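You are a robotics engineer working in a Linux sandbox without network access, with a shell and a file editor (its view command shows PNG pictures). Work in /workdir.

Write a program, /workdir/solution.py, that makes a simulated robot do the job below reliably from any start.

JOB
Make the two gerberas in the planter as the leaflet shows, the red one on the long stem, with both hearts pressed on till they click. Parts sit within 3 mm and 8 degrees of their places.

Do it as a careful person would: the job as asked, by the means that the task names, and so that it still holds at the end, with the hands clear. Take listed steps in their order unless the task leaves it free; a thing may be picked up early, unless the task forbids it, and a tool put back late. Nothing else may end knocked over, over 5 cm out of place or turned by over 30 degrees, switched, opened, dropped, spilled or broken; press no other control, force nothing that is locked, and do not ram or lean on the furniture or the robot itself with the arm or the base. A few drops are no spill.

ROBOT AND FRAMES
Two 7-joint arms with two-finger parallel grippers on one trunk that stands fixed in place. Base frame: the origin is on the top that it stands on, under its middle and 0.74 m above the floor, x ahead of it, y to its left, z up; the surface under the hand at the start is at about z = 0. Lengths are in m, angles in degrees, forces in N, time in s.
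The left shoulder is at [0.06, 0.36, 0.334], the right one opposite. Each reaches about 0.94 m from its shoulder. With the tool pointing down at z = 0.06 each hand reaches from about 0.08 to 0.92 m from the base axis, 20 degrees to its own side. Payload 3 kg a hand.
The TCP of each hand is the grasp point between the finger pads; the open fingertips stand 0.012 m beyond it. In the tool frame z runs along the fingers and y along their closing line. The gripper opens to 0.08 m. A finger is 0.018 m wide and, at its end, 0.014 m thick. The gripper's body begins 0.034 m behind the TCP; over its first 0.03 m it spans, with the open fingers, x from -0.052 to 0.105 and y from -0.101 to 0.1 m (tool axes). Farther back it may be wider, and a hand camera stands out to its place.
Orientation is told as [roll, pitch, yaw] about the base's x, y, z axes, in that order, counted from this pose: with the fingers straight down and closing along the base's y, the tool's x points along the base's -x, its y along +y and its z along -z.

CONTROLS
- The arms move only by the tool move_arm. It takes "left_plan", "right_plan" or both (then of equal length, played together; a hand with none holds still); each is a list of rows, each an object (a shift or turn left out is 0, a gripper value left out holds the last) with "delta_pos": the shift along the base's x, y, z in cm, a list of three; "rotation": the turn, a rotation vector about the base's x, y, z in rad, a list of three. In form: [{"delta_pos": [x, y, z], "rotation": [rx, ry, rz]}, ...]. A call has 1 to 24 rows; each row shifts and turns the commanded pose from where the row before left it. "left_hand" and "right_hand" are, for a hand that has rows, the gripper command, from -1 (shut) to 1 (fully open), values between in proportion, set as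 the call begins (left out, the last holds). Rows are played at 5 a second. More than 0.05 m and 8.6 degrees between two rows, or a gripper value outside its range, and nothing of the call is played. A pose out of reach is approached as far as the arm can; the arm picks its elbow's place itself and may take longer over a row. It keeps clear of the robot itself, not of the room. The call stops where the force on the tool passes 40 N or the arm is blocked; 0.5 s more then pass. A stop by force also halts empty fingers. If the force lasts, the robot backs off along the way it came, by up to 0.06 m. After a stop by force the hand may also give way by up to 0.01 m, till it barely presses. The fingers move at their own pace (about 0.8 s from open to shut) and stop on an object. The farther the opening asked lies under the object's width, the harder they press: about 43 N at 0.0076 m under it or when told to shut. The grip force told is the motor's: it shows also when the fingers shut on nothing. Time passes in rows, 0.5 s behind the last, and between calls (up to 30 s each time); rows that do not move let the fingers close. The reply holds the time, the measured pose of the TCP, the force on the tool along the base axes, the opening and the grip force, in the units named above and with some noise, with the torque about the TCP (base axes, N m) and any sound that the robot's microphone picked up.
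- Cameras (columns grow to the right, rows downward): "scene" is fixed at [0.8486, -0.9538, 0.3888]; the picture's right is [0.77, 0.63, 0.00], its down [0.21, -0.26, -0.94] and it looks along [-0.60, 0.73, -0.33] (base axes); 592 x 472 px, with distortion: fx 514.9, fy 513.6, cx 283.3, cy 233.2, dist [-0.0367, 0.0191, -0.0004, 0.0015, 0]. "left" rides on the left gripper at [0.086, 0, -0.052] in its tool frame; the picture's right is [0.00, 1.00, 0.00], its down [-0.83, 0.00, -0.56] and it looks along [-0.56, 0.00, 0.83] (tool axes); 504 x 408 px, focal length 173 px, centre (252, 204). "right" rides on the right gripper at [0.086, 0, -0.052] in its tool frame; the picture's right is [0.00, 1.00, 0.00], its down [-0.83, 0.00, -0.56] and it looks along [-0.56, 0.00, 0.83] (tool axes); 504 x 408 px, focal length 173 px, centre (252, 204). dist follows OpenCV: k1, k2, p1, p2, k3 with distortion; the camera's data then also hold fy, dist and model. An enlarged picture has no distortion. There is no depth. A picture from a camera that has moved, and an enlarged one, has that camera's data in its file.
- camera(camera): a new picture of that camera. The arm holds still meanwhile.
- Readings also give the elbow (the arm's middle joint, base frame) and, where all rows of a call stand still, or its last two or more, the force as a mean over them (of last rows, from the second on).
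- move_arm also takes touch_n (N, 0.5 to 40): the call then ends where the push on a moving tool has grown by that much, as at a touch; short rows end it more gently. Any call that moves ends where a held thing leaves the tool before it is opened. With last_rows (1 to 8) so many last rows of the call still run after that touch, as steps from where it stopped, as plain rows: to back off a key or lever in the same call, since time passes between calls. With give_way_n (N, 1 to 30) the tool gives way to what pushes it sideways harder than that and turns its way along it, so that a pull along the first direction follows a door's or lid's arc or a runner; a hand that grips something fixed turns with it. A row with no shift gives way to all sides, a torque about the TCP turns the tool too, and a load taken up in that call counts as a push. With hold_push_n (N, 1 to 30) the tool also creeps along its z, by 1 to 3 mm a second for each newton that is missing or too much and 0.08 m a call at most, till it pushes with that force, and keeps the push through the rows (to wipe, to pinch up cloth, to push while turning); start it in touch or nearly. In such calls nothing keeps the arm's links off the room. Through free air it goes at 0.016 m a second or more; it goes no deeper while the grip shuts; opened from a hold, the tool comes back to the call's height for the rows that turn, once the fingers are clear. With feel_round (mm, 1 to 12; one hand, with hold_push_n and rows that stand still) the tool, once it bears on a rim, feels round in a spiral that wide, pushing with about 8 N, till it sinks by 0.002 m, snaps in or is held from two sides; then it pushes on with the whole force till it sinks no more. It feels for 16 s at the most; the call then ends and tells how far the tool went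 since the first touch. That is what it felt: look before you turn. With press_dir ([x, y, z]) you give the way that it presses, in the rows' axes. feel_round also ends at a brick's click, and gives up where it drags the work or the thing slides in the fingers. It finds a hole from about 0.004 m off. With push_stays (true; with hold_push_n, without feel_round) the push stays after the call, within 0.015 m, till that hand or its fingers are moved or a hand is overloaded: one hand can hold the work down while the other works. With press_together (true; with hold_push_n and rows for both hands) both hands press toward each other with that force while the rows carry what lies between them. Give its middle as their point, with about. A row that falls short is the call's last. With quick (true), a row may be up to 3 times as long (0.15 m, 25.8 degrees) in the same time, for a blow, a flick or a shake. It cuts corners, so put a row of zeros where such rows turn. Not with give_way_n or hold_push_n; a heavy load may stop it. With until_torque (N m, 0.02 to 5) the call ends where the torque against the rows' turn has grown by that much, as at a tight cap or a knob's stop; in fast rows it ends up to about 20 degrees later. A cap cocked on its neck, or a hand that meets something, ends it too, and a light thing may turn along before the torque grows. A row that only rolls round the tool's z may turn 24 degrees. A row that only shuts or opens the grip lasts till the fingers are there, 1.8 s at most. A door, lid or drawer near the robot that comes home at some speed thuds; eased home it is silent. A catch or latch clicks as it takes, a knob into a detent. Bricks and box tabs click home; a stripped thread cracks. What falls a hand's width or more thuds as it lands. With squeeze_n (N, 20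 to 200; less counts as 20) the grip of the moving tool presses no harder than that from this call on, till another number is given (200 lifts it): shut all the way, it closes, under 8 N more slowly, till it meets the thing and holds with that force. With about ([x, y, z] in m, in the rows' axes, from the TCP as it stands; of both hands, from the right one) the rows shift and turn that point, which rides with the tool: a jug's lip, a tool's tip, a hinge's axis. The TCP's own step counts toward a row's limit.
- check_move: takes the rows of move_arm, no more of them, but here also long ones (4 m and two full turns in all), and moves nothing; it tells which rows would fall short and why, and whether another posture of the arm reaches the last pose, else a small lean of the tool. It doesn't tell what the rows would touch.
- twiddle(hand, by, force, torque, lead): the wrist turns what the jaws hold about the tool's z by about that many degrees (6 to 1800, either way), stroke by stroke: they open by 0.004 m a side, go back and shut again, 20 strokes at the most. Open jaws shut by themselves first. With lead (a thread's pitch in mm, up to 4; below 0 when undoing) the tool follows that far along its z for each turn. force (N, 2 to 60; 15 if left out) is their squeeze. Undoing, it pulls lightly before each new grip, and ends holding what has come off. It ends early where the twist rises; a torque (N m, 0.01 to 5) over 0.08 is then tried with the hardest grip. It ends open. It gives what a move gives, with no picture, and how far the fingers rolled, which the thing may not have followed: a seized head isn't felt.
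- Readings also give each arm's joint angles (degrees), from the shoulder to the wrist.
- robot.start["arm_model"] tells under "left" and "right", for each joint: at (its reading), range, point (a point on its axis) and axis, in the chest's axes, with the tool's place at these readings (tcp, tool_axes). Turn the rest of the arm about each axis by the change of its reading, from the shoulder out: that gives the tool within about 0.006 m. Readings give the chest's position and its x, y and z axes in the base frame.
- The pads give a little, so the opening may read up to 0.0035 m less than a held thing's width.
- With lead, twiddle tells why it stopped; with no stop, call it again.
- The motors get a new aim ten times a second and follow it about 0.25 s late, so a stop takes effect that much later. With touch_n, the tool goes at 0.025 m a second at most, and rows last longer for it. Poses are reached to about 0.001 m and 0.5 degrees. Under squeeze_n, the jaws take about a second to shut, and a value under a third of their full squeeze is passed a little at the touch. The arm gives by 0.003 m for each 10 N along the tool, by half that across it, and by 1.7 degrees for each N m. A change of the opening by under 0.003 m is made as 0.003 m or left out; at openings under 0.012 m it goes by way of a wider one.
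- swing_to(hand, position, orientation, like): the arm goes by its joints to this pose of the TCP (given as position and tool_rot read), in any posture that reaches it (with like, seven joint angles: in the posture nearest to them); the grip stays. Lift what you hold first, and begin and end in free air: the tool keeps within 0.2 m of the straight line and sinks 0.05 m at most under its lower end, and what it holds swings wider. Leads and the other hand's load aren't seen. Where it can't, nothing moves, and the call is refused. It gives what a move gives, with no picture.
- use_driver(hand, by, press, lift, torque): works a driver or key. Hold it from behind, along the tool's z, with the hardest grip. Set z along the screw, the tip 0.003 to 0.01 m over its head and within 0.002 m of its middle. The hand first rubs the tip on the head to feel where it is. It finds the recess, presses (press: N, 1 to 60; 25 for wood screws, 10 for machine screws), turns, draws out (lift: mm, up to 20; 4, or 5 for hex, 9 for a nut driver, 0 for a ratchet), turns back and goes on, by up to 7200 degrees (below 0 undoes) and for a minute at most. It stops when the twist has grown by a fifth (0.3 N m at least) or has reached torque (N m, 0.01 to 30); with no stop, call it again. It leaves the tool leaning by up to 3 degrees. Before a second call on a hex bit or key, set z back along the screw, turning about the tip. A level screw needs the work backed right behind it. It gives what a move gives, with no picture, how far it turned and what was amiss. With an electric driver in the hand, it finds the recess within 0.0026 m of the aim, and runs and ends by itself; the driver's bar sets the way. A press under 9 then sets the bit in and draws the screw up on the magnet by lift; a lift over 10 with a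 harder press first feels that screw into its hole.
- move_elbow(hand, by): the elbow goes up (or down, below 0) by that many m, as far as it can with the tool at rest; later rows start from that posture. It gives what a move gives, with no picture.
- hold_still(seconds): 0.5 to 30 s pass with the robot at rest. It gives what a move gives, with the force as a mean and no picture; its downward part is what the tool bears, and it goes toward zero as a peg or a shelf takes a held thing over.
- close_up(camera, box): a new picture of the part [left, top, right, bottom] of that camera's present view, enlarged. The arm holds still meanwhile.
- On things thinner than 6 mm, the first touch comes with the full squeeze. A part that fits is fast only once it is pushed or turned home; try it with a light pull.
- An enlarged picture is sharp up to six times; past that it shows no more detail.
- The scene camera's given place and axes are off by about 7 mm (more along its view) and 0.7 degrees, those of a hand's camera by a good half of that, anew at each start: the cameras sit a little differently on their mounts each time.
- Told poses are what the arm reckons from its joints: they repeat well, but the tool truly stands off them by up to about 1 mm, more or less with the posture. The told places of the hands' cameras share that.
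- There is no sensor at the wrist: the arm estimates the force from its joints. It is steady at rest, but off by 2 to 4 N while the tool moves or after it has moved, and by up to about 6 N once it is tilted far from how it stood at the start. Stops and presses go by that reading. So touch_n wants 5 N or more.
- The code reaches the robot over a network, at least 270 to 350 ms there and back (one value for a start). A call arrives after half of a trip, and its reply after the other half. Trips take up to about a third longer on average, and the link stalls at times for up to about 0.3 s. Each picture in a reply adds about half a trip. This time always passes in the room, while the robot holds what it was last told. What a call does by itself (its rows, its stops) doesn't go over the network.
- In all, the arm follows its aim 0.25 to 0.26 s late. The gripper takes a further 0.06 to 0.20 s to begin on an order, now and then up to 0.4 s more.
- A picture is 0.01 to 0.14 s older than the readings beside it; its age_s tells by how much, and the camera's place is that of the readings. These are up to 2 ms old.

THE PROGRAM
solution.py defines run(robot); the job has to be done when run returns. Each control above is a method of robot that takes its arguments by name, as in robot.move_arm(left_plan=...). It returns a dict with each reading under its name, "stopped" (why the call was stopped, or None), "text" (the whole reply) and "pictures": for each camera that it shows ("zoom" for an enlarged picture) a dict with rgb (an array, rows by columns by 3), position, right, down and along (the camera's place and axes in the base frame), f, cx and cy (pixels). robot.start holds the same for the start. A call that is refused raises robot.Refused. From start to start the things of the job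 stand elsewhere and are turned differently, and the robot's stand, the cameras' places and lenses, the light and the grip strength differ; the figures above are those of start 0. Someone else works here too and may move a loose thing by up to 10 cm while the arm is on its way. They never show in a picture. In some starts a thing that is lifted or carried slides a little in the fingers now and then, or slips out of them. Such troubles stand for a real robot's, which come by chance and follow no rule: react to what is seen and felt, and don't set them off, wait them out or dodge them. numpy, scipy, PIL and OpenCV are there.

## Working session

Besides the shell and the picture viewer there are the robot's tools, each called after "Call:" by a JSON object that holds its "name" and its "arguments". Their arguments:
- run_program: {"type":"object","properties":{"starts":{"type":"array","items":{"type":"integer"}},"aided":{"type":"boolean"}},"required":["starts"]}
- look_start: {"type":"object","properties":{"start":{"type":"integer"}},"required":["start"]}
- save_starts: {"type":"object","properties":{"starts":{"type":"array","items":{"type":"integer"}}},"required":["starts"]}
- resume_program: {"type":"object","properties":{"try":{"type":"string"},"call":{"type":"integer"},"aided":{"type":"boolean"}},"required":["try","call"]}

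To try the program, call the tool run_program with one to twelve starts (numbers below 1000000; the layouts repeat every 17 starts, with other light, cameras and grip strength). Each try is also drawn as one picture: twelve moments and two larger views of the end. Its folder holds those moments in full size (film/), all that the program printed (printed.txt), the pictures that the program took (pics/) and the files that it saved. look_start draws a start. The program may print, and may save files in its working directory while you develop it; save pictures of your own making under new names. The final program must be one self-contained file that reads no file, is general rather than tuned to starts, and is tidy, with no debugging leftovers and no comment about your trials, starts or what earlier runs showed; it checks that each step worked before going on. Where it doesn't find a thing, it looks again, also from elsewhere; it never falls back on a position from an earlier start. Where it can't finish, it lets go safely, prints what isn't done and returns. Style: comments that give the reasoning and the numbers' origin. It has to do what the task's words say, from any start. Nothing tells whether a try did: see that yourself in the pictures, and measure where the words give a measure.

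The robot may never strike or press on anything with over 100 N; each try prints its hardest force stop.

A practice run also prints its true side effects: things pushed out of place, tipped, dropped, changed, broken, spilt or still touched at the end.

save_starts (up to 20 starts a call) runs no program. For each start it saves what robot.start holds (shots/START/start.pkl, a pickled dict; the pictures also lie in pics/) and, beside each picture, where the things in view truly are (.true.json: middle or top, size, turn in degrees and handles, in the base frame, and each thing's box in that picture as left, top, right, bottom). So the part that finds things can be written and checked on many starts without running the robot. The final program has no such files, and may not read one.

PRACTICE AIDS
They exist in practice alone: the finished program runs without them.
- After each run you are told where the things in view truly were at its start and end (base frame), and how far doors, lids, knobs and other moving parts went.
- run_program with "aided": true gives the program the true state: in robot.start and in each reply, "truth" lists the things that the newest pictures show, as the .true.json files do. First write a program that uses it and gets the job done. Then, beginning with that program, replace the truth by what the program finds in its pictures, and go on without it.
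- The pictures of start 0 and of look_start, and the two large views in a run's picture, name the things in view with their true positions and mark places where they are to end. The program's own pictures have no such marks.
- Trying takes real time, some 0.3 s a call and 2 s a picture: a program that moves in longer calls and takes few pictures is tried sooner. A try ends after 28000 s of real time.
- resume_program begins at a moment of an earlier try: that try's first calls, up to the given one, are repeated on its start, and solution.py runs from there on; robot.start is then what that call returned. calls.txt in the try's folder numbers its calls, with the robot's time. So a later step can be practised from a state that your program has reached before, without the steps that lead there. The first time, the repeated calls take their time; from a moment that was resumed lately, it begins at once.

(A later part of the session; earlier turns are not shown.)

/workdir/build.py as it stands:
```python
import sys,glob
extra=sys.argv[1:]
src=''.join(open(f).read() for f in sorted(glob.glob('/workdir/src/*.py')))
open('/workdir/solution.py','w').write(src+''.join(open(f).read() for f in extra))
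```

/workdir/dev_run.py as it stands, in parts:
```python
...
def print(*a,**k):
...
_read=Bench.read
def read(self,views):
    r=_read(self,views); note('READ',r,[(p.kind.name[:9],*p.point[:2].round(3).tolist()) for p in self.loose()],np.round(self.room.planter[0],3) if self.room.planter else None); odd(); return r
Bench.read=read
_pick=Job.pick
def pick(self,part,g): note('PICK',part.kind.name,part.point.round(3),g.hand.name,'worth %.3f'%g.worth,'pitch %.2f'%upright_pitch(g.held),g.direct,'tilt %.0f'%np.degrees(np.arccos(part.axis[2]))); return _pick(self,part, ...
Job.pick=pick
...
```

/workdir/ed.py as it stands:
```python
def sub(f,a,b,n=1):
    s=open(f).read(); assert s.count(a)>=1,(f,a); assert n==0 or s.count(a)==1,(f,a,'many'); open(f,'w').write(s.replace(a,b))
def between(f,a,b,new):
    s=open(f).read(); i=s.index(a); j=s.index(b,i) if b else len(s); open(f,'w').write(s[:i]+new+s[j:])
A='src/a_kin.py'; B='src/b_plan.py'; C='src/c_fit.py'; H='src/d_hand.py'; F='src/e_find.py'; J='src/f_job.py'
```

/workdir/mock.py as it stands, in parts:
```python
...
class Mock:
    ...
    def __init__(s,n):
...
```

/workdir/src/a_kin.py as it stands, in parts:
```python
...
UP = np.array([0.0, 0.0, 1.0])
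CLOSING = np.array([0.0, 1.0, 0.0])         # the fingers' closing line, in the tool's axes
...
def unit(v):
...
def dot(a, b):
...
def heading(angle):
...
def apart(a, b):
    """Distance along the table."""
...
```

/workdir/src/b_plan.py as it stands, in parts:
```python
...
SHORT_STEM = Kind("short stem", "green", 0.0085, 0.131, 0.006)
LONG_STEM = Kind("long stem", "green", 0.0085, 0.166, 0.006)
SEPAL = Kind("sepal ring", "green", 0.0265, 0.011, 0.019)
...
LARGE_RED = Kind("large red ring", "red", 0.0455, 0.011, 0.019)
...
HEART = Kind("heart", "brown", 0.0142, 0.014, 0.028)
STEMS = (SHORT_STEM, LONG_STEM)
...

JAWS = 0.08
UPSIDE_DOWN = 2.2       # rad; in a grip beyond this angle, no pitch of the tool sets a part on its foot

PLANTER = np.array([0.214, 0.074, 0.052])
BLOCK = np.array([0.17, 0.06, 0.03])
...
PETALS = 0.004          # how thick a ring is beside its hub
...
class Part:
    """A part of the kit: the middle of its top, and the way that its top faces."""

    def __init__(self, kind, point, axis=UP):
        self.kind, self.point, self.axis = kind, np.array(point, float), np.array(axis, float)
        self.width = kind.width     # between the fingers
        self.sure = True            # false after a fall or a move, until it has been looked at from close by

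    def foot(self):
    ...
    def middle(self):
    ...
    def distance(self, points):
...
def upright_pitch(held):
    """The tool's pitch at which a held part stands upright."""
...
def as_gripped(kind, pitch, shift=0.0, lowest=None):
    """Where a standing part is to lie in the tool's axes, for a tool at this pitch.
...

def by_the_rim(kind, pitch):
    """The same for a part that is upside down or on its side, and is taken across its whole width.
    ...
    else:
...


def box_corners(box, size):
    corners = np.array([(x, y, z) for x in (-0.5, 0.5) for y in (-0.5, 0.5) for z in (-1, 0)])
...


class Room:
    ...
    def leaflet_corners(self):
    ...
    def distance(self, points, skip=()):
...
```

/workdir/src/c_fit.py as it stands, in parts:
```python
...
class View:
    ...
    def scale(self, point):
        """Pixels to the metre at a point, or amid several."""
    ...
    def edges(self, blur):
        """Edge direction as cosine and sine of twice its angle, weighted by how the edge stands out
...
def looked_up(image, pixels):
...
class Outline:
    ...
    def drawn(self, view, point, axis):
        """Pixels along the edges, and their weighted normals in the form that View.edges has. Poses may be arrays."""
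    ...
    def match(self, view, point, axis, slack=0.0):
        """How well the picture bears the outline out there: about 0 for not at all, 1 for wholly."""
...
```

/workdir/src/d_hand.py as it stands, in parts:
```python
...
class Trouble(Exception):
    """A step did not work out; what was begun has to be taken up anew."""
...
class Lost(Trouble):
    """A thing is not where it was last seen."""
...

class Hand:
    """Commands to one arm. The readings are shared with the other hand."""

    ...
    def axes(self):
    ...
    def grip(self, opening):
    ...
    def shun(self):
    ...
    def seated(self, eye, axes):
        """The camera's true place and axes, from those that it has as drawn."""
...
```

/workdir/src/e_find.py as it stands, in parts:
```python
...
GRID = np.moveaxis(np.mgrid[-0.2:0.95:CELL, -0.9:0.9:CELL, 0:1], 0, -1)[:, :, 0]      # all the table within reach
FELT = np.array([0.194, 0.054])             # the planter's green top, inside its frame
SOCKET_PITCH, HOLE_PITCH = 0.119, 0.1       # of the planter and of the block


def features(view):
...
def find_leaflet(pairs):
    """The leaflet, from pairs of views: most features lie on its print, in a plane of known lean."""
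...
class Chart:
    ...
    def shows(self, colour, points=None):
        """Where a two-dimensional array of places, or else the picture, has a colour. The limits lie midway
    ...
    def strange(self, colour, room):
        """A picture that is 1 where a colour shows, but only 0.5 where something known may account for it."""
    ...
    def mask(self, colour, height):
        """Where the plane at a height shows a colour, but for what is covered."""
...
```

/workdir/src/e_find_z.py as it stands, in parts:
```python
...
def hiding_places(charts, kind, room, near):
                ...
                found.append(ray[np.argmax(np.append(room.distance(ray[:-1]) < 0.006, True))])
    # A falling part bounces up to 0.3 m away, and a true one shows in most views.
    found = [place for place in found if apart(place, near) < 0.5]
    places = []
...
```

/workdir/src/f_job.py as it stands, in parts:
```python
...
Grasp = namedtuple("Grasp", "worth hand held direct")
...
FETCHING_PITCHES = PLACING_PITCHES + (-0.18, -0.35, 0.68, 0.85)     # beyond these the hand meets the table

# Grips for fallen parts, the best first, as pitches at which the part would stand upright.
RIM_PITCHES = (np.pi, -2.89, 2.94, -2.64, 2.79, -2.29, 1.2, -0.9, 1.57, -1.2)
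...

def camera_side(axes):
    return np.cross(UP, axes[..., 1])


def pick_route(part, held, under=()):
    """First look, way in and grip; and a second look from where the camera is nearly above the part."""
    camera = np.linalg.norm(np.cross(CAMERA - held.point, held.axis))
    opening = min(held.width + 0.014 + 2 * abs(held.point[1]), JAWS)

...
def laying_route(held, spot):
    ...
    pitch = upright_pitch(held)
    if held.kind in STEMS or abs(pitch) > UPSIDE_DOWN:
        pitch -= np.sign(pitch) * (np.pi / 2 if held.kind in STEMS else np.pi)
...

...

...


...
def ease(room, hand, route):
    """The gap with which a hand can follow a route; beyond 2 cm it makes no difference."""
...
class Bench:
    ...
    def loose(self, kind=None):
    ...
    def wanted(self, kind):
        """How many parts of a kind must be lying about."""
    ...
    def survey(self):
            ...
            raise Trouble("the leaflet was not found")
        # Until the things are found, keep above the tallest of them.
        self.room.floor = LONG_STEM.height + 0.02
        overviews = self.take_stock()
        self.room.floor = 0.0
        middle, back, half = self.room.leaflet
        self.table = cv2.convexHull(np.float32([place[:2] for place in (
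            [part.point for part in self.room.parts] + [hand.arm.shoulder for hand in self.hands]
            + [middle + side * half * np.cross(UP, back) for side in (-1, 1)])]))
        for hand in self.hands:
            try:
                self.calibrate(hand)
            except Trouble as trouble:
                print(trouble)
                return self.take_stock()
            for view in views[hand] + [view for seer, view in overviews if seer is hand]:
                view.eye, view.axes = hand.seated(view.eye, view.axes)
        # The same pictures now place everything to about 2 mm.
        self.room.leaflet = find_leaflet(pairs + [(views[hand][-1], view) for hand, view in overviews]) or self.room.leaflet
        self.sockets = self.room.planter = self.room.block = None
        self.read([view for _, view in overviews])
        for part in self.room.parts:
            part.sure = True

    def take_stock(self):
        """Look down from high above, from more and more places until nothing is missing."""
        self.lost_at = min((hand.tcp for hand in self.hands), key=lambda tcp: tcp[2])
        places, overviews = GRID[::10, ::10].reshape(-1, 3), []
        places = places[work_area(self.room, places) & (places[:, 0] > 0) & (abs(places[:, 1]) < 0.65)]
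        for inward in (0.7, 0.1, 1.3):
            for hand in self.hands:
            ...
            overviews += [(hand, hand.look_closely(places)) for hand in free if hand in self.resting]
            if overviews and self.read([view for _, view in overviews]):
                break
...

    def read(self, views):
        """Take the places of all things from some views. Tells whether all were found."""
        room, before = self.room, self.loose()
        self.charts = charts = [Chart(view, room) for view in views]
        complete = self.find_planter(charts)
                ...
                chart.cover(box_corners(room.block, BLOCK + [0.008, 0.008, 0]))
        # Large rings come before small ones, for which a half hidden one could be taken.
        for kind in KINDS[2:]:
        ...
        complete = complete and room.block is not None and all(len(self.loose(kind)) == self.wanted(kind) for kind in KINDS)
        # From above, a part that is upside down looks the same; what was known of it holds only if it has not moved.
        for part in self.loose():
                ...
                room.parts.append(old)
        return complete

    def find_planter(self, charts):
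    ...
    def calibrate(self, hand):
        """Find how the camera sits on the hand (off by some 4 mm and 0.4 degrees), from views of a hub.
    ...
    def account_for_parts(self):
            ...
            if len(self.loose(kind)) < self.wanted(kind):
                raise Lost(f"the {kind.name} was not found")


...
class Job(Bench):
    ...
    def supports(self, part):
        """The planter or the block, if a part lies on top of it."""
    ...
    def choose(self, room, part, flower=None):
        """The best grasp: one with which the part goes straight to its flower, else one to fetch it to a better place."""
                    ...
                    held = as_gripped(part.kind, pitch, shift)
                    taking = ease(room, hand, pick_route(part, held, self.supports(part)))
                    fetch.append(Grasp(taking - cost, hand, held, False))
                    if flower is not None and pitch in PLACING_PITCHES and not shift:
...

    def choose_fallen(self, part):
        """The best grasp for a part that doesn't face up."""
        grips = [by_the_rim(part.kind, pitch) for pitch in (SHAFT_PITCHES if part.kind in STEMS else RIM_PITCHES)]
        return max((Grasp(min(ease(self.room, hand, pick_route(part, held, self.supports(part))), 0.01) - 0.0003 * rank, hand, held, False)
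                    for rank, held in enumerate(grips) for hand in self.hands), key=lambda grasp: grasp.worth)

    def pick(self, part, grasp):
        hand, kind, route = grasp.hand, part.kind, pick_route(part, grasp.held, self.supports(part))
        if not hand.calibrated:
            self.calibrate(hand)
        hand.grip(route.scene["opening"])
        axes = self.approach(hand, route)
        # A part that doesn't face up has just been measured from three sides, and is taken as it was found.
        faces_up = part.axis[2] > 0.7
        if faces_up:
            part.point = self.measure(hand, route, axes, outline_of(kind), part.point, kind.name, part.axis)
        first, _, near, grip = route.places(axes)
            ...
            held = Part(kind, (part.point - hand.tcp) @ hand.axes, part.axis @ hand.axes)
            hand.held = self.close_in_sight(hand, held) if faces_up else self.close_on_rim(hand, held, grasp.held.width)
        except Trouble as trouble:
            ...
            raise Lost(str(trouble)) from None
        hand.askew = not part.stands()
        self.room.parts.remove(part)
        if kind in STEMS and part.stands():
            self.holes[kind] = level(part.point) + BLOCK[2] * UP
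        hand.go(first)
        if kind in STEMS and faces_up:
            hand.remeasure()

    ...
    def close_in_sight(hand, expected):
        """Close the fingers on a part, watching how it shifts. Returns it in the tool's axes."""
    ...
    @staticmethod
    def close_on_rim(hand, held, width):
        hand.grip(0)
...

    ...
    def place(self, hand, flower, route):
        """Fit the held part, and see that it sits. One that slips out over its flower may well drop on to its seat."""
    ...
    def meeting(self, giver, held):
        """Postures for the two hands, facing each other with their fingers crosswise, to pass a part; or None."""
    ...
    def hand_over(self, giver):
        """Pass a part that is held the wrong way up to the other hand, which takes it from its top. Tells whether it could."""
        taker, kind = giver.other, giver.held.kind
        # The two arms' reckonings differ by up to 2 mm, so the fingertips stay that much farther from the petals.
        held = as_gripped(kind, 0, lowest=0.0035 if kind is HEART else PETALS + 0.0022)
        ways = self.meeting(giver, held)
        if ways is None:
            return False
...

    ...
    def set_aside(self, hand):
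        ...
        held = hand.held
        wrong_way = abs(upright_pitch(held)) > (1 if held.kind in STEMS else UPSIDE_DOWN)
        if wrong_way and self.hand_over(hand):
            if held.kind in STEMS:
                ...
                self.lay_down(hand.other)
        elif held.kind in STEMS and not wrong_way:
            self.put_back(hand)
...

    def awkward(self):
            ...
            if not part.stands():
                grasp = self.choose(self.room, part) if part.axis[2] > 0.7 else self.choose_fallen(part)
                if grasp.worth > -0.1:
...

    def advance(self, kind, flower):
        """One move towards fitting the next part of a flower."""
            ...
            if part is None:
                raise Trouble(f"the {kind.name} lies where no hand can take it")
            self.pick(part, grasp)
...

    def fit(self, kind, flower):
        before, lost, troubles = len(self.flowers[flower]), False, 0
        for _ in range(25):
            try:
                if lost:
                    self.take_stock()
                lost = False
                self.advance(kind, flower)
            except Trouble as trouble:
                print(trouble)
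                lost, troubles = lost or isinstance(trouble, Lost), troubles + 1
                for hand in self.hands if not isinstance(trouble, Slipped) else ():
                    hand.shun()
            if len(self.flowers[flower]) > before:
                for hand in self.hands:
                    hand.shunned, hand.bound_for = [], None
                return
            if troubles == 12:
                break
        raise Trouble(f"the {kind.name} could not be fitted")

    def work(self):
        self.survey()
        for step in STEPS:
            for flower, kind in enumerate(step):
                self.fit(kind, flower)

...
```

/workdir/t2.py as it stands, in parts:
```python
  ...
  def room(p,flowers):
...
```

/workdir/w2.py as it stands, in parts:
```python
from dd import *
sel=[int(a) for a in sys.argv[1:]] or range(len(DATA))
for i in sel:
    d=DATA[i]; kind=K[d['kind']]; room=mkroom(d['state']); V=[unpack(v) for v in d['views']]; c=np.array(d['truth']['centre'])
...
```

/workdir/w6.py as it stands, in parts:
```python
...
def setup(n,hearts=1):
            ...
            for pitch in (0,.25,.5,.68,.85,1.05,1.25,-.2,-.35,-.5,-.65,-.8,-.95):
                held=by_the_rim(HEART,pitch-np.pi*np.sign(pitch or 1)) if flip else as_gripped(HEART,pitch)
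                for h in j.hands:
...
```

```bash
cd /workdir && cp -r src src_bak4 && cat > e9.py <<'EOF'
from ed import *
Z='src/e_find_z.py'
# 1. gate the shape by the colour
between(Z,"    def score(self, figure","        # It can't reach",'''    def score(self, figure, middle, axis, slack):
        """How well the views bear out poses that are right within the slack. Colour and edges give up to 1 each,
        and the views' agreement on the pattern up to 0.5: the part itself gets 1.25 or more, other things 1.1 at most."""
        kind, inner, outer, shape, patterns = self.kind, 0, 0, 0, []
        end = middle + axis * kind.height / 2
        for view, colour, grey in zip(self.views, self.colours, self.greys):
            def blurred(image, blur):
                return cv2.GaussianBlur(image, (0, 0), blur * view.scale(middle))

            def coloured(outline):
                pixels, normals = outline.drawn(view, end, axis)
                return dot(looked_up(colour, pixels), np.linalg.norm(normals, axis=-1))

            colour = blurred(colour, max(slack, 0.0007))
            inner, outer = inner + coloured(figure.inner), outer + coloured(figure.outer)
            shape += figure.edges.match(view, end, axis, slack / 2)
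            if kind not in STEMS:
                first = unit(np.cross(axis, heading(1)))
                skin = view.pixels(end[:, None] + figure.skin @ np.stack([first, np.cross(axis, first), axis], -2))
                pattern = blurred(grey, max(slack / 2, 0.0005)) - blurred(grey, max(2 * slack, 0.002))
                patterns.append(unit(np.tanh(10 * looked_up(pattern, skin))))
        shape += 0.5 * sum(dot(a, b) for a, b in zip(patterns, patterns[1:] + patterns[:1]))
        # Any printed or round thing has a pattern and edges, so they count only where the colour is right.
        score = inner - outer + shape * np.minimum(2 * inner / len(self.views), 1)
''')
between(F,"    def strange(self","    def mask(self",'''    def strange(self, colour, room):
        """A picture that is 1 where a colour shows, but only 0.5 where something known may account for it."""
        planter, felt = box_corners(room.planter, PLANTER + 0.004), box_corners(room.planter, np.append(FELT, 0))
        known = [] if colour == "red" else [(planter[1::2], 0.5)] if colour == "green" else [(planter, 0.5), (felt, 1)]
        known += [(part.corners(), 0.5) for part in room.parts if colour in (part.kind.colour, "brown")]
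        if colour == "brown" and room.block:
            known.append((box_corners(room.block, BLOCK + [0.016, 0.016, 0.004]), 0.5))
        weight = np.ones(self.view.rgb.shape[:2], np.float32)
        for corners, value in known + [(room.leaflet_corners(), 0.5)]:
            cv2.fillConvexPoly(weight, cv2.convexHull(np.clip(self.view.pixels(corners), -9999, 9999).astype(np.int32)), value)
        # The heart's golden prickles leave small holes in its brown.
        return weight * cv2.morphologyEx(self.shows(colour).astype(np.uint8), cv2.MORPH_CLOSE, np.ones((5, 5)))

''')
EOF
PYTHONPATH=. python3 e9.py && python3 build.py dev_truth.py && cat dd.py && time python3 w2.py && time python3 w7.py 032_start37:1005 032_start39:1042 032_start39:1065 032_start37:1772 032_start37:2723 032_start39:1019 032_start40:704
```

```text
from lib import *
import glob,sys,time
K={k.name:k for s in STEPS for k in s}
def unpack(v): return View(dict(rgb=cv2.imdecode(v['jpg'],1),f=v['f'],cx=v['middle'][0]+.5,cy=v['middle'][1]+.5),v['eye'],v['axes'])
DATA=[];OVER=[]
for f in sorted(glob.glob('runs/*/drop.pkl')):
    d,o=pickle.load(open(f,'rb'))
    for x in o: x['data']=d; x['run']=f
    DATA+=[dict(x,run=f) for x in d if len(x['views'])==3]; OVER+=o
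def mkroom(s):
    r=Room(); r.leaflet,r.planter,r.block=s['leaflet'],s['planter'],s['block']; r.parts=[Part(K[k],p,a) for k,p,a in s['parts']]; return r
def grid(ims,name,c=6,w=336,h=272):
    ims=[cv2.resize(i,(w,h),interpolation=cv2.INTER_AREA) for i in ims]
    while len(ims)%c: ims.append(ims[0]*0)
    cv2.imwrite(name,np.vstack([np.hstack(ims[i:i+c]) for i in range(0,len(ims),c)])[...,::-1])
if __name__=='__main__':
    ims=[]
    for i in range(int(sys.argv[1]),min(int(sys.argv[2]),len(DATA))):
        for v in DATA[i]['views'][:2]:
            im=unpack(v).rgb.copy(); cv2.putText(im,'%d t%d'%(i,DATA[i]['truth']['tilt']),(5,30),0,1,(0,0,255),2); ims.append(im)
    grid(ims,'g1.png')
0 small yel t180 1.97 t180 [0, -1, -1] | 1 heart t0 1.43 t0 [0, -1, 0] | 2 small red t2 1.74 t0 [0, -1, 0] | 3 sepal rin t155 1.75 t157 [-1, 0, 0] | 4 large red t13 1.91 t12 [-1, -1, 1] | 5 short ste t86 1.31 t86 [1, -1, 0] | 6 heart t8 1.48 t0 [0, 1, -2] | 7 large red t165 1.42 t164 [0, 0, 0] | 8 small yel t3 1.93 t0 [0, 1, -1] | 9 heart t0 1.79 t0 [0, 1, 0] | 10 sepal rin t180 1.50 t180 [0, 1, -1] | 11 large yel t7 2.05 t8 [0, 1, 0] | 12 heart t180 2.34 t180 [0, 0, 0] | 13 short ste t88 1.67 t88 [1, 0, 0] | 14 long stem t69 1.39 t70 [-1, 0, 0] | 15 small red t0 2.13 t0 [0, 1, -1] | 16 sepal rin t0 1.83 t0 [-1, 1, -1] | 17 large yel t176 1.90 t180 [-1, 2, -1] | 18 small red t0 2.12 t0 [1, -1, -1] | 19 sepal rin t180 1.74 t180 [0, 0, -1] | 20 sepal rin t0 1.83 t0 [0, 0, -1] | 21 large yel t90 1.44 t87 [0, -1, 0] | 22 heart t180 2.40 t180 [0, 0, 0] | 23 large yel t180 2.12 t180 [-1, -1, -1] | 032_start37:1005 1.41 [ 0.2   -0.16   0.058] [0. 0. 1.]
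032_start39:1042 1.09 [ 0.231 -0.245  0.057] [-0. -0. -1.]
032_start39:1065 2.05 [ 0.23  -0.245  0.057] [-0. -0. -1.]
032_start37:1772 0.97 [ 0.406 -0.07   0.024] [ 0.62  0.67 -0.4 ]
032_start37:2723 0.81 [ 0.267 -0.072  0.013] [-0.34 -0.89  0.31]
032_start39:1019 0.42 [ 0.094 -0.284  0.011] [ 0.59  0.71 -0.39]
032_start40:704 1.2 [ 0.142 -0.794  0.009] [ 0.01  0.99 -0.11]
real	3m30.898s
user	2m10.316s
sys	0m9.389s

real	0m43.888s
user	0m32.115s
sys	0m1.579s
```

View /workdir/g1.png

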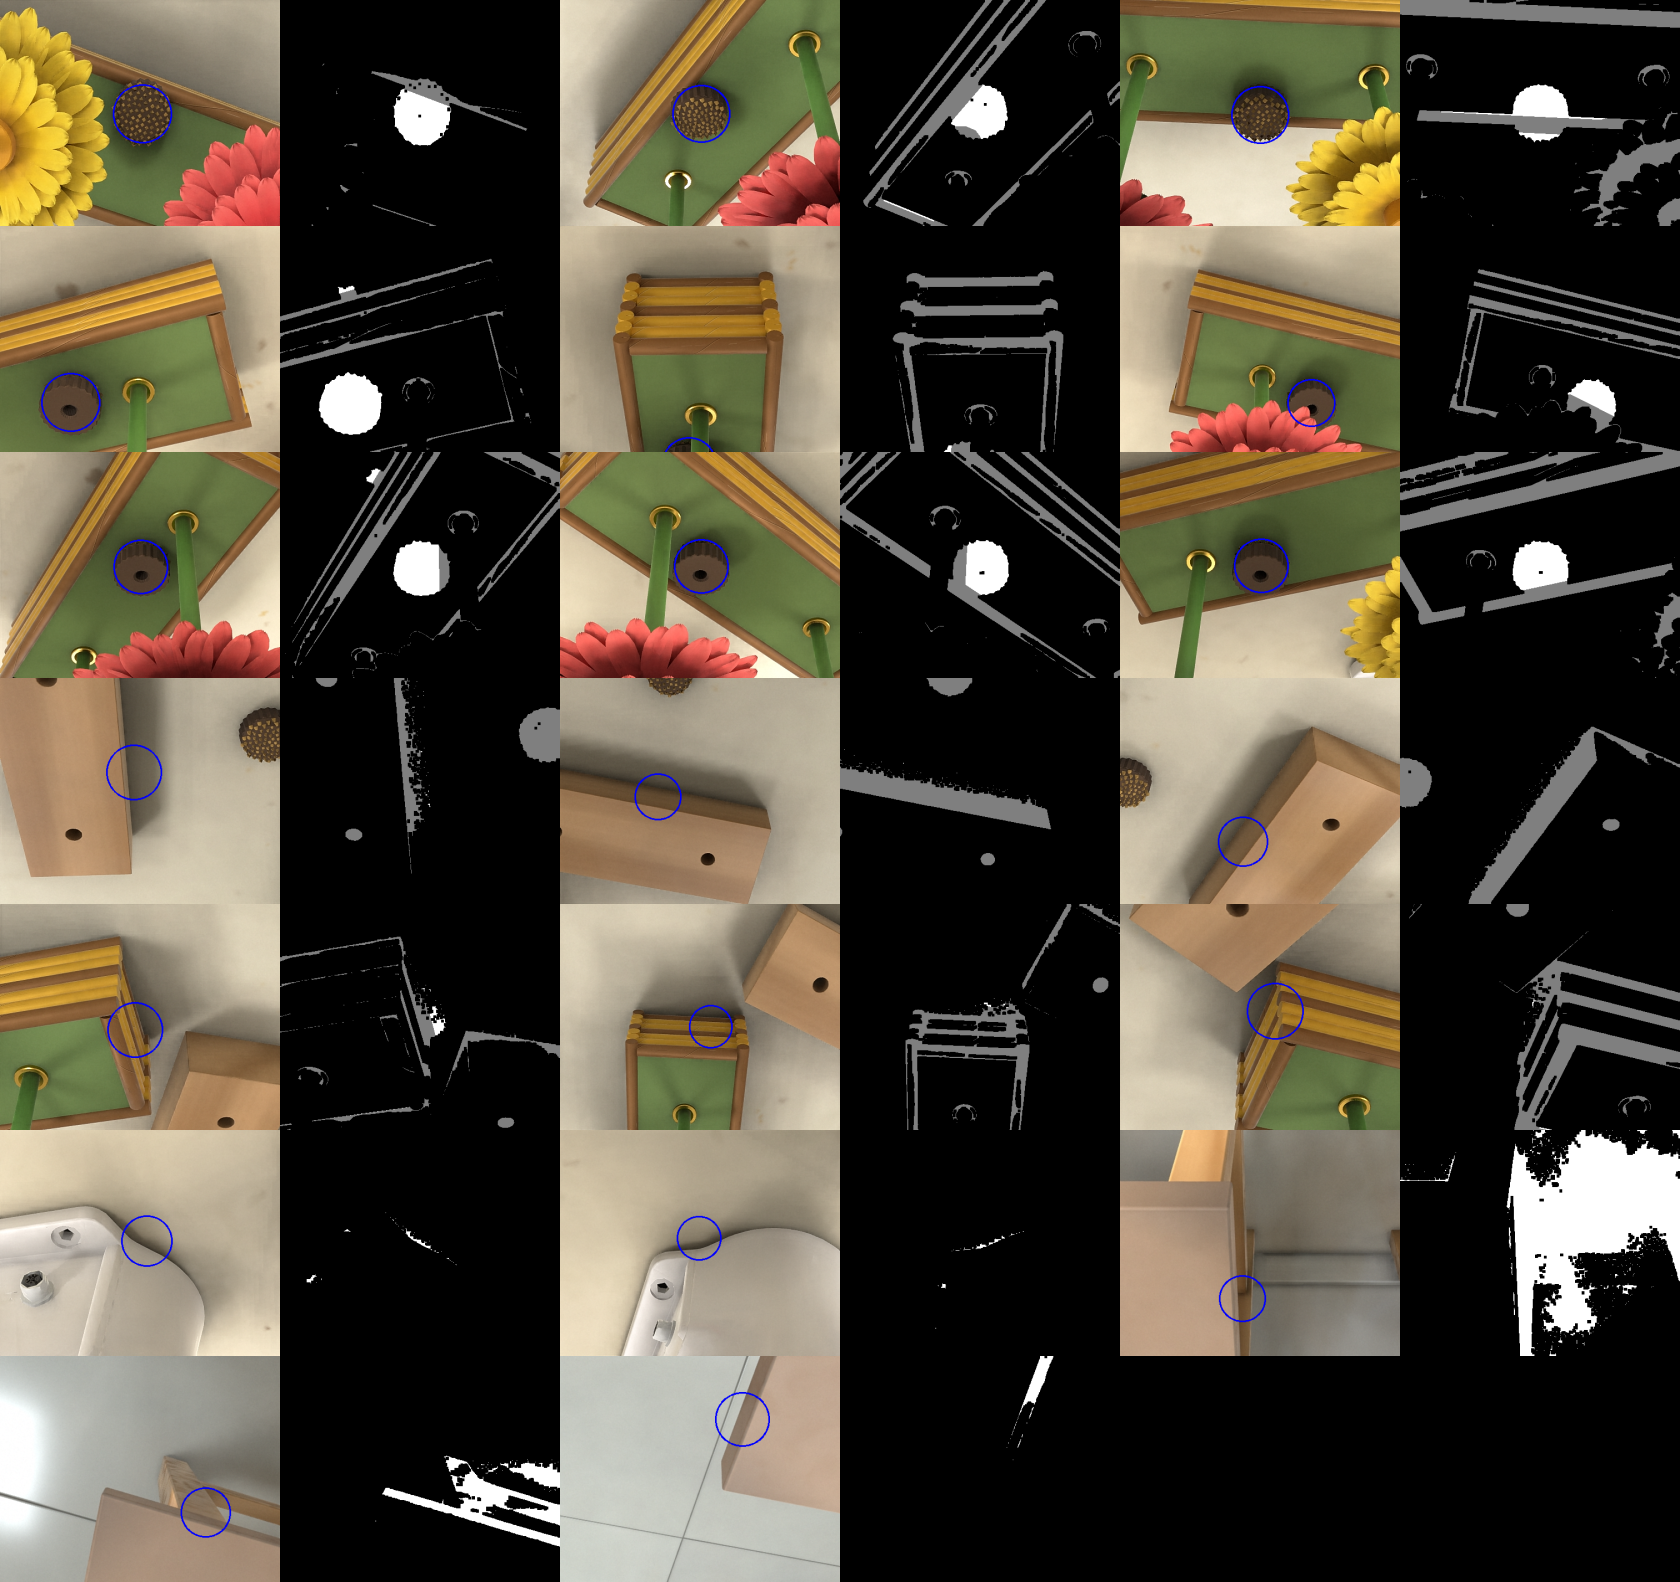

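```bash
cd /workdir && cat > e9.py <<'EOF'
from ed import *
Z='src/e_find_z.py'
between(B,"def by_the_rim(kind, pitch):","def box_corners",'''def by_the_hub(kind, lean):
    """The same for a fallen ring or heart, whose height is known only to 2 mm."""
    return as_gripped(kind, lean, lowest=0.0035 if kind is HEART else PETALS + 0.0022)


def upside_down(kind, lean):
    """The same for one that lies on its head, and is taken across its whole width."""
    upright = as_gripped(kind, lean, lowest=0.0022)
    held = Part(kind, upright.foot(), -upright.axis)
    held.width = min(2 * kind.radius, JAWS)
    if held.width == JAWS:
        # A large ring is wider than the jaws. It is wedged between their edges, with its middle 15 mm beyond these.
        held.point += (0.015 + 0.009 * np.cos(lean) ** 2) * np.cross(held.axis, CLOSING) * np.sign(lean or 1)
    return held


def by_the_shaft(kind, pitch):
    """The same for a stem that lies flat. The pitch is that at which it would stand upright."""
    axis = np.array([np.sin(pitch), 0, -np.cos(pitch)])
    held = Part(kind, np.array([0, 0, 0.0075]) + kind.height / 2 * axis, axis)
    held.width = 0.008
    return held


''')
sub(B,'''JAWS = 0.08
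UPSIDE_DOWN = 2.2       # rad; in a grip beyond this angle, no pitch of the tool sets a part on its foot
''','''JAWS = 0.08
''')
between(J,"# Grips for fallen parts","def camera_side",'''# A part that lies askew, or up on the planter, can also be taken with the tool leaning more.
LEANS = FETCHING_PITCHES + (-0.5, -0.65, -0.8, -0.95, 1.05, 1.25)
SHAFT_PITCHES = (-1.57, -1.75, -1.35, -2.05, -1.05, 1.57, 1.75, 1.35)       # for a lying stem, the best first


''')
sub(J,'''def camera_side(axes):
    return np.cross(UP, axes[..., 1])
''','''def camera_side(axes):
    return np.cross(UP, axes[..., 1])


def wrong_way(held):
    """Whether a part is held so that no pitch of the tool sets it on its foot."""
    return abs(upright_pitch(held)) > (1 if held.kind in STEMS else np.pi / 2)
''')
sub(J,"    if held.kind in STEMS or abs(pitch) > UPSIDE_DOWN:","    if held.kind in STEMS or wrong_way(held):")
between(J,"    def choose_fallen(self, part):","    def pick(self",'''    def choose_fallen(self, part):
        """The best grasp for a part that lies anyhow. The less the tool leans, the surer its grip;
        and a part that is taken from its top needn't be turned over."""
        kind = part.kind
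        if kind not in STEMS:
            grips = [(0.003 * abs(lean) + cost, grip(kind, lean)) for lean in LEANS for cost, grip in ((0, by_the_hub), (0.002, upside_down))]
        else:
            grips = [(0.0003 * rank, by_the_shaft(kind, pitch)) for rank, pitch in enumerate(SHAFT_PITCHES)]
            grips += [(0.003 * abs(pitch), as_gripped(kind, pitch)) for pitch in FETCHING_PITCHES if part.axis[2] > 0.7]
        return max((Grasp(min(ease(self.room, hand, pick_route(part, held, self.supports(part))), 0.01) - cost, hand, held, False)
                    for cost, held in grips for hand in self.hands), key=lambda grasp: grasp.worth)

''')
sub(J,'''        # A part that doesn't face up has just been measured from three sides, and is taken as it was found.
        faces_up = part.axis[2] > 0.7
        if faces_up:
''','''        # A fallen part has just been measured from three sides, and is taken as it was found.
        stands = part.stands()
        if stands:
''')
sub(J,"self.close_in_sight(hand, held) if faces_up else self.close_on_rim(hand, held, grasp.held.width)","self.close_in_sight(hand, held) if stands else self.close_by_feel(hand, held, grasp.held.width)")
sub(J,"def close_on_rim(","def close_by_feel(")
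sub(J,'''        hand.askew = not part.stands()
        self.room.parts.remove(part)
        if kind in STEMS and part.stands():
''','''        hand.askew = not stands
        self.room.parts.remove(part)
        if kind in STEMS and stands:
''')
sub(J,"        if kind in STEMS and faces_up:","        if kind in STEMS and not wrong_way(hand.held):")
sub(J,'''        taker, kind = giver.other, giver.held.kind
        # The two arms' reckonings differ by up to 2 mm, so the fingertips stay that much farther from the petals.
        held = as_gripped(kind, 0, lowest=0.0035 if kind is HEART else PETALS + 0.0022)
        ways = self.meeting(giver, held)
''','''        taker, kind = giver.other, giver.held.kind
        # The two arms' reckonings differ by up to 2 mm as well. A giver that leans by over 40 degrees is in the way.
        held = by_the_hub(kind, 0)
        ways = self.meeting(giver, held) if kind in STEMS or abs(upright_pitch(giver.held)) > 2.4 else None
''')
sub(J,'''        wrong_way = abs(upright_pitch(held)) > (1 if held.kind in STEMS else UPSIDE_DOWN)
        if wrong_way and self.hand_over(hand):''','''        if wrong_way(held) and self.hand_over(hand):''')
sub(J,"        elif held.kind in STEMS and not wrong_way:","        elif held.kind in STEMS and not wrong_way(held):")
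sub(J,"                grasp = self.choose(self.room, part) if part.axis[2] > 0.7 else self.choose_fallen(part)","                grasp = self.choose_fallen(part)")
sub(J,"pick_route(part, held, self.supports(part)))\n                    fetch","pick_route(part, held))\n                    fetch")
# 3. bookkeeping
sub(J,"self.read([view for _, view in overviews])\n        for part","self.read([view for _, view in overviews], [])\n        for part")
sub(J,"        places, overviews = GRID[::10, ::10].reshape(-1, 3), []","        places, overviews, before = GRID[::10, ::10].reshape(-1, 3), [], self.loose()")
sub(J,"self.read([view for _, view in overviews]):","self.read([view for _, view in overviews], before):")
sub(J,'''    def read(self, views):
        """Take the places of all things from some views. Tells whether all were found."""
        room, before = self.room, self.loose()
''','''    def read(self, views, before):
        """Take the places of all things from some views, given the parts that lay about before. Tells whether all were found."""
        room, before = self.room, list(before)
''')
sub(J,'''        # Large rings come before''','''        if self.table is not None:
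            # A part is moved by 0.1 m at most, or falls near the hand; what shows farther off is something else.
            near = np.any([apart(GRID, self.lost_at) < FALL] + [apart(GRID, old.point) < 0.16 for old in before], axis=0)
            for chart in charts:
                chart.free &= near
        # Large rings come before''')
between(J,"        # From above, a part that is upside down","        return complete\n",'''        # From above, a ring that is upside down looks the same; what was known of it holds only if it has not moved.
        for part in self.loose():
            same = [old for old in before if old.kind is part.kind and old.sure and apart(old.middle(), part.middle()) < 0.006]
            part.sure = part.kind in STEMS
            if same:
                room.parts[room.parts.index(part)] = same[0]
                before.remove(same[0])
        for old in before:
            if len(self.loose(old.kind)) < self.wanted(old.kind):
                room.parts.append(Part(old.kind, old.point, old.axis, sure=False))
''')
sub(B,'''    def __init__(self, kind, point, axis=UP):''','''    def __init__(self, kind, point, axis=UP, sure=True):''')
sub(B,"        self.sure = True            # false","        self.sure = sure            # false")
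sub(Z,'''    # A falling part bounces up to 0.3 m away, and a true one shows in most views.
    found = [place for place in found if apart(place, near) < 0.5]''','''    # The part itself shows in most views.
    found = [place for place in found if apart(place, near) < FALL]''')
sub(F,"SOCKET_PITCH, HOLE_PITCH = 0.119, 0.1       # of the planter and of the block\n","SOCKET_PITCH, HOLE_PITCH = 0.119, 0.1       # of the planter and of the block\nFALL = 0.5                                  # a part may drop 0.2 m before the hand halts, and bounce 0.3 m farther\n")
EOF
PYTHONPATH=. python3 e9.py && sed -i 's/def read(self,views):/def read(self,views,before):/; s/r=_read(self,views)/r=_read(self,views,before)/' dev_run.py && python3 build.py dev_truth.py && grep -n "UPSIDE_DOWN\|RIM_P\|by_the_rim\|faces_up" src/*.py; cat mock.py lib.py; ls runs | tail -20
```

```text
import pickle,time,sys,copy
for f in 'src/a_kin.py src/b_plan.py src/c_fit.py src/d_hand.py src/e_find.py src/e_find_z.py src/f_job.py dev_truth.py'.split(): exec(compile(open(f).read(),f,'exec'))
from truth import truth
class Mock:
    class Refused(Exception): pass
    def __init__(s,n):
        s.start=pickle.load(open(f'shots/{n}/start.pkl','rb')); s.A={k:Arm(k,s.start) for k in('left','right')}
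        s.q={k:np.radians(s.start[k+'_joint angles'])*s.A[k].sign for k in s.A}; s.w={k:.08 for k in s.A}; s.n=0; s.swings=0
    def reply(s):
        s.n+=1; r={'stopped':None,'text':''}
        for k,a in s.A.items():
            p,R=a.frames(s.q[k])[6]; r[k+'_position']=p.tolist(); r[k+'_tool_rot']=Rotation.from_matrix(R@TOOL_DOWN).as_euler('xyz',degrees=True).tolist()
            r[k+'_joint angles']=np.degrees(s.q[k]*a.sign).tolist(); r[k+'_width']=s.w[k]
        return r
    def swing_to(s,hand,position,orientation,like): s.swings+=1; s.q[hand]=np.radians(like)*s.A[hand].sign; return s.reply()
    def check_move(s,**k): return {'stopped':None}
    def move_arm(s,touch_n=None,**k):
        for n,a in s.A.items():
            if n+'_hand' in k: s.w[n]=(k[n+'_hand']+1)*.04
            if n+'_plan' in k:
                p,R=a.frames(s.q[n])[6]
                for row in k[n+'_plan']:
                    p=p+np.array(row.get('delta_pos',[0,0,0]))/100; R=Rotation.from_rotvec(row.get('rotation',[0,0,0])).as_matrix()@R
                if k[n+'_plan']!=[{}]:
                    s.q[n]=track(a,s.q[n],p,R)
        return s.reply()
def jac(arm,q):
    F=arm.frames(q); p=F[6][0]; J=np.zeros((6,7))
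    for k,(o,r) in enumerate(F):
        ax=r[:,1] if k%2 else r[:,2]
        if k==6: o=p
        J[:3,k]=np.cross(ax,p-o); J[3:,k]=ax
    return J
def track(arm,q,p1,a1,W=np.ones(7)):
    p0,a0=arm.frames(q)[6]; rv=Rotation.from_matrix(a1@a0.T).as_rotvec(); n=int(np.linalg.norm(p1-p0)/.01+np.linalg.norm(rv)/.05)+2
    for t in np.r_[np.linspace(0,1,n)[1:],1,1]:
        p,a=arm.frames(q)[6]; e=np.r_[p0+t*(p1-p0)-p,Rotation.from_matrix(Rotation.from_rotvec(t*rv).as_matrix()@a0@a.T).as_rotvec()]
        q=q+W*(np.linalg.pinv(jac(arm,q)*W)@e)
    return q
rows=[]
import glob,pickle
exec(''.join(open(f).read() for f in sorted(glob.glob('/workdir/src/*.py'))))
023_start6
024_start3
024_start9
025_start101
025_start103
025_start107
025_start108
026_start103
026_start107
026_start108
027_start39
027_start40
028_start40
029_start40
030_start40
031_start107
031_start52
032_start37
032_start39
032_start40
```

```bash
cd /workdir && cat > e9.py <<'EOF'
from ed import *
between(J,"        # Until the things are found, keep above","    def take_stock(self):",'''        # Until the things are found, keep above the tallest of them.
        self.room.floor = LONG_STEM.height + 0.02
        for _ in range(3):
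            overviews = self.take_stock()
            self.room.floor = 0.0
            for hand in [hand for hand in self.hands if not hand.calibrated]:
                try:
                    self.calibrate(hand)
                except Trouble as trouble:
                    print(trouble)
                # Once its camera is set up, the pictures that a hand has taken place everything to about 2 mm.
                for view in views[hand] + [view for seer, view in overviews if seer is hand]:
                    view.eye, view.axes = hand.seated(view.eye, view.axes)
            if all(hand.calibrated for hand in self.hands):
                break
        self.room.leaflet = find_leaflet(pairs + [(views[hand][-1], view) for hand, view in overviews]) or self.room.leaflet
        self.sockets = self.room.planter = self.room.block = None
        self.read([view for _, view in overviews], [Part(part.kind, part.point, sure=False) for part in self.loose()])
        if self.sockets is None:
            self.take_stock()
        # Nothing has fallen yet, so every part faces up.
        for part in self.room.parts:
            part.sure = True
        middle, back, half = self.room.leaflet
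        self.table = cv2.convexHull(np.float32([place[:2] for place in (
            [part.point for part in self.room.parts] + [hand.arm.shoulder for hand in self.hands]
            + [middle + side * half * np.cross(UP, back) for side in (-1, 1)])]))

''')
sub(H,'''class Hand:
''','''class Impasse(Lost):
    """There is nothing to try, short of looking at it all anew."""


class Hand:
''')
sub(J,'raise Lost(f"the {kind.name} was not found")','raise Impasse(f"the {kind.name} was not found")')
sub(J,'raise Trouble(f"the {kind.name} lies where no hand can take it")','raise Impasse(f"the {kind.name} lies where no hand can take it")')
between(J,"    def fit(self, kind, flower):","    def work(self):",'''    def fit(self, kind, flower):
        """Keep at a step until it is done, looking round anew whenever something has got lost."""
        before, lost, troubles = len(self.flowers[flower]), False, []
        for _ in range(25):
            try:
                if lost:
                    self.take_stock()
                lost = False
                self.advance(kind, flower)
            except Trouble as trouble:
                print(trouble)
                troubles.append(type(trouble))
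                lost = lost or isinstance(trouble, Lost)
                # A slip is no fault of the posture.
                for hand in self.hands if not isinstance(trouble, Slipped) else ():
                    hand.shun()
            if len(self.flowers[flower]) > before:
                for hand in self.hands:
                    hand.shunned, hand.bound_for = [], None
                return
            if len(troubles) == 12 or troubles.count(Impasse) == 3:
                break
        raise Trouble(f"the {kind.name} could not be fitted")

''')
EOF
PYTHONPATH=. python3 e9.py && python3 build.py dev_truth.py dev_log.py dev_run.py && python3 -c "import solution" && sed -i 's/held=by_the_rim(HEART,pitch-np.pi\*np.sign(pitch or 1)) if flip else as_gripped(HEART,pitch)/held=upside_down(HEART,pitch) if flip else by_the_hub(HEART,pitch)/' w6.py && cat > w8.py <<'EOF'
from w6 import *
j=setup(3); m=j.room.planter[0]
for kind,ax in ((HEART,UP),(HEART,-UP),(HEART,unit([1,0,0])),(LARGE_RED,-UP),(SEPAL,unit([.3,0,1])),(SHORT_STEM,unit([1,1,0.05]))):
    c=np.array([.45,-.1,kind.height/2*abs(ax[2])+.9*kind.radius*apart(ax,0)]); p=Part(kind,c+ax*kind.height/2,ax); t=time.time(); g=j.choose_fallen(p)
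    print(kind.name,ax.round(1),round(g.worth,4),g.hand.name,round(upright_pitch(g.held),2),wrong_way(g.held),'%.1fs'%(time.time()-t))
EOF
python3 w8.py
```

```text
heart [0. 0. 1.] 0.0017 left -0.18 False 6.0s
heart [-0. -0. -1.] -0.0002 left 2.96 True 5.5s
heart [1. 0. 0.] -1.0 left 0.0 False 0.3s
large red ring [-0. -0. -1.] 0.0031 right -3.14 True 5.6s
sepal ring [0.3 0.  1. ] 0.0038 left 0.0 False 4.9s
short stem [0.7 0.7 0. ] 0.0024 right -1.05 True 0.2s
```

```bash
cd /workdir && cat > w8.py <<'EOF'
from w6 import *
j=setup(3); m=j.room.planter[0]; print(m,j.room.block,j.room.leaflet)
for xy in ((.35,-.25),(.3,.2)):
  print(j.room.distance(np.array([*xy,.01])))
  for kind,ax in ((HEART,UP),(HEART,-UP),(HEART,unit([1,0,0])),(HEART,unit([0,1,0])),(LARGE_RED,-UP),(LARGE_RED,unit([1,0,0.1])),(SEPAL,unit([.3,0,1])),(SHORT_STEM,unit([1,1,0.05]))):
    c=np.array([*xy,kind.height/2*abs(ax[2])+.9*kind.radius*apart(ax,0)]); p=Part(kind,c+ax*kind.height/2,ax); t=time.time(); g=j.choose_fallen(p)
    print(kind.name,ax.round(1),round(g.worth,4),g.hand.name,round(upright_pitch(g.held),2),wrong_way(g.held),'%.1fs'%(time.time()-t))
EOF
python3 w8.py
```

```text
[ 0.22  -0.165  0.052] (array([ 0.375, -0.089,  0.03 ]), np.float64(-0.7330382858376184)) (array([ 0.5414289 , -0.04271348,  0.        ]), array([0.66913061, 0.74314483, 0.        ]), 0.215)
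0.10645555827943914
heart [0. 0. 1.] 0.01 left 0.0 False 4.3s
heart [-0. -0. -1.] 0.008 left -3.14 True 4.3s
heart [1. 0. 0.] 0.0072 left -0.95 False 0.3s
heart [0. 1. 0.] 0.0056 right 2.34 True 0.3s
large red ring [-0. -0. -1.] 0.008 left -3.14 True 4.6s
large red ring [1.  0.  0.1] 0.0089 right -0.35 False 1.4s
sepal ring [0.3 0.  1. ] 0.01 left 0.0 False 4.5s
short stem [0.7 0.7 0. ] 0.01 left -1.57 True 0.1s
0.07117620038917621
heart [0. 0. 1.] 0.01 right 0.0 False 4.3s
heart [-0. -0. -1.] 0.008 right -3.14 True 4.1s
heart [1. 0. 0.] 0.0052 right 2.19 True 0.2s
heart [0. 1. 0.] 0.0049 left -2.09 True 0.2s
large red ring [-0. -0. -1.] 0.008 right -3.14 True 4.0s
large red ring [1.  0.  0.1] 0.0043 right -1.89 True 1.5s
sepal ring [0.3 0.  1. ] 0.0095 left -0.18 False 6.7s
short stem [0.7 0.7 0. ] 0.01 right -1.57 True 0.3s
```

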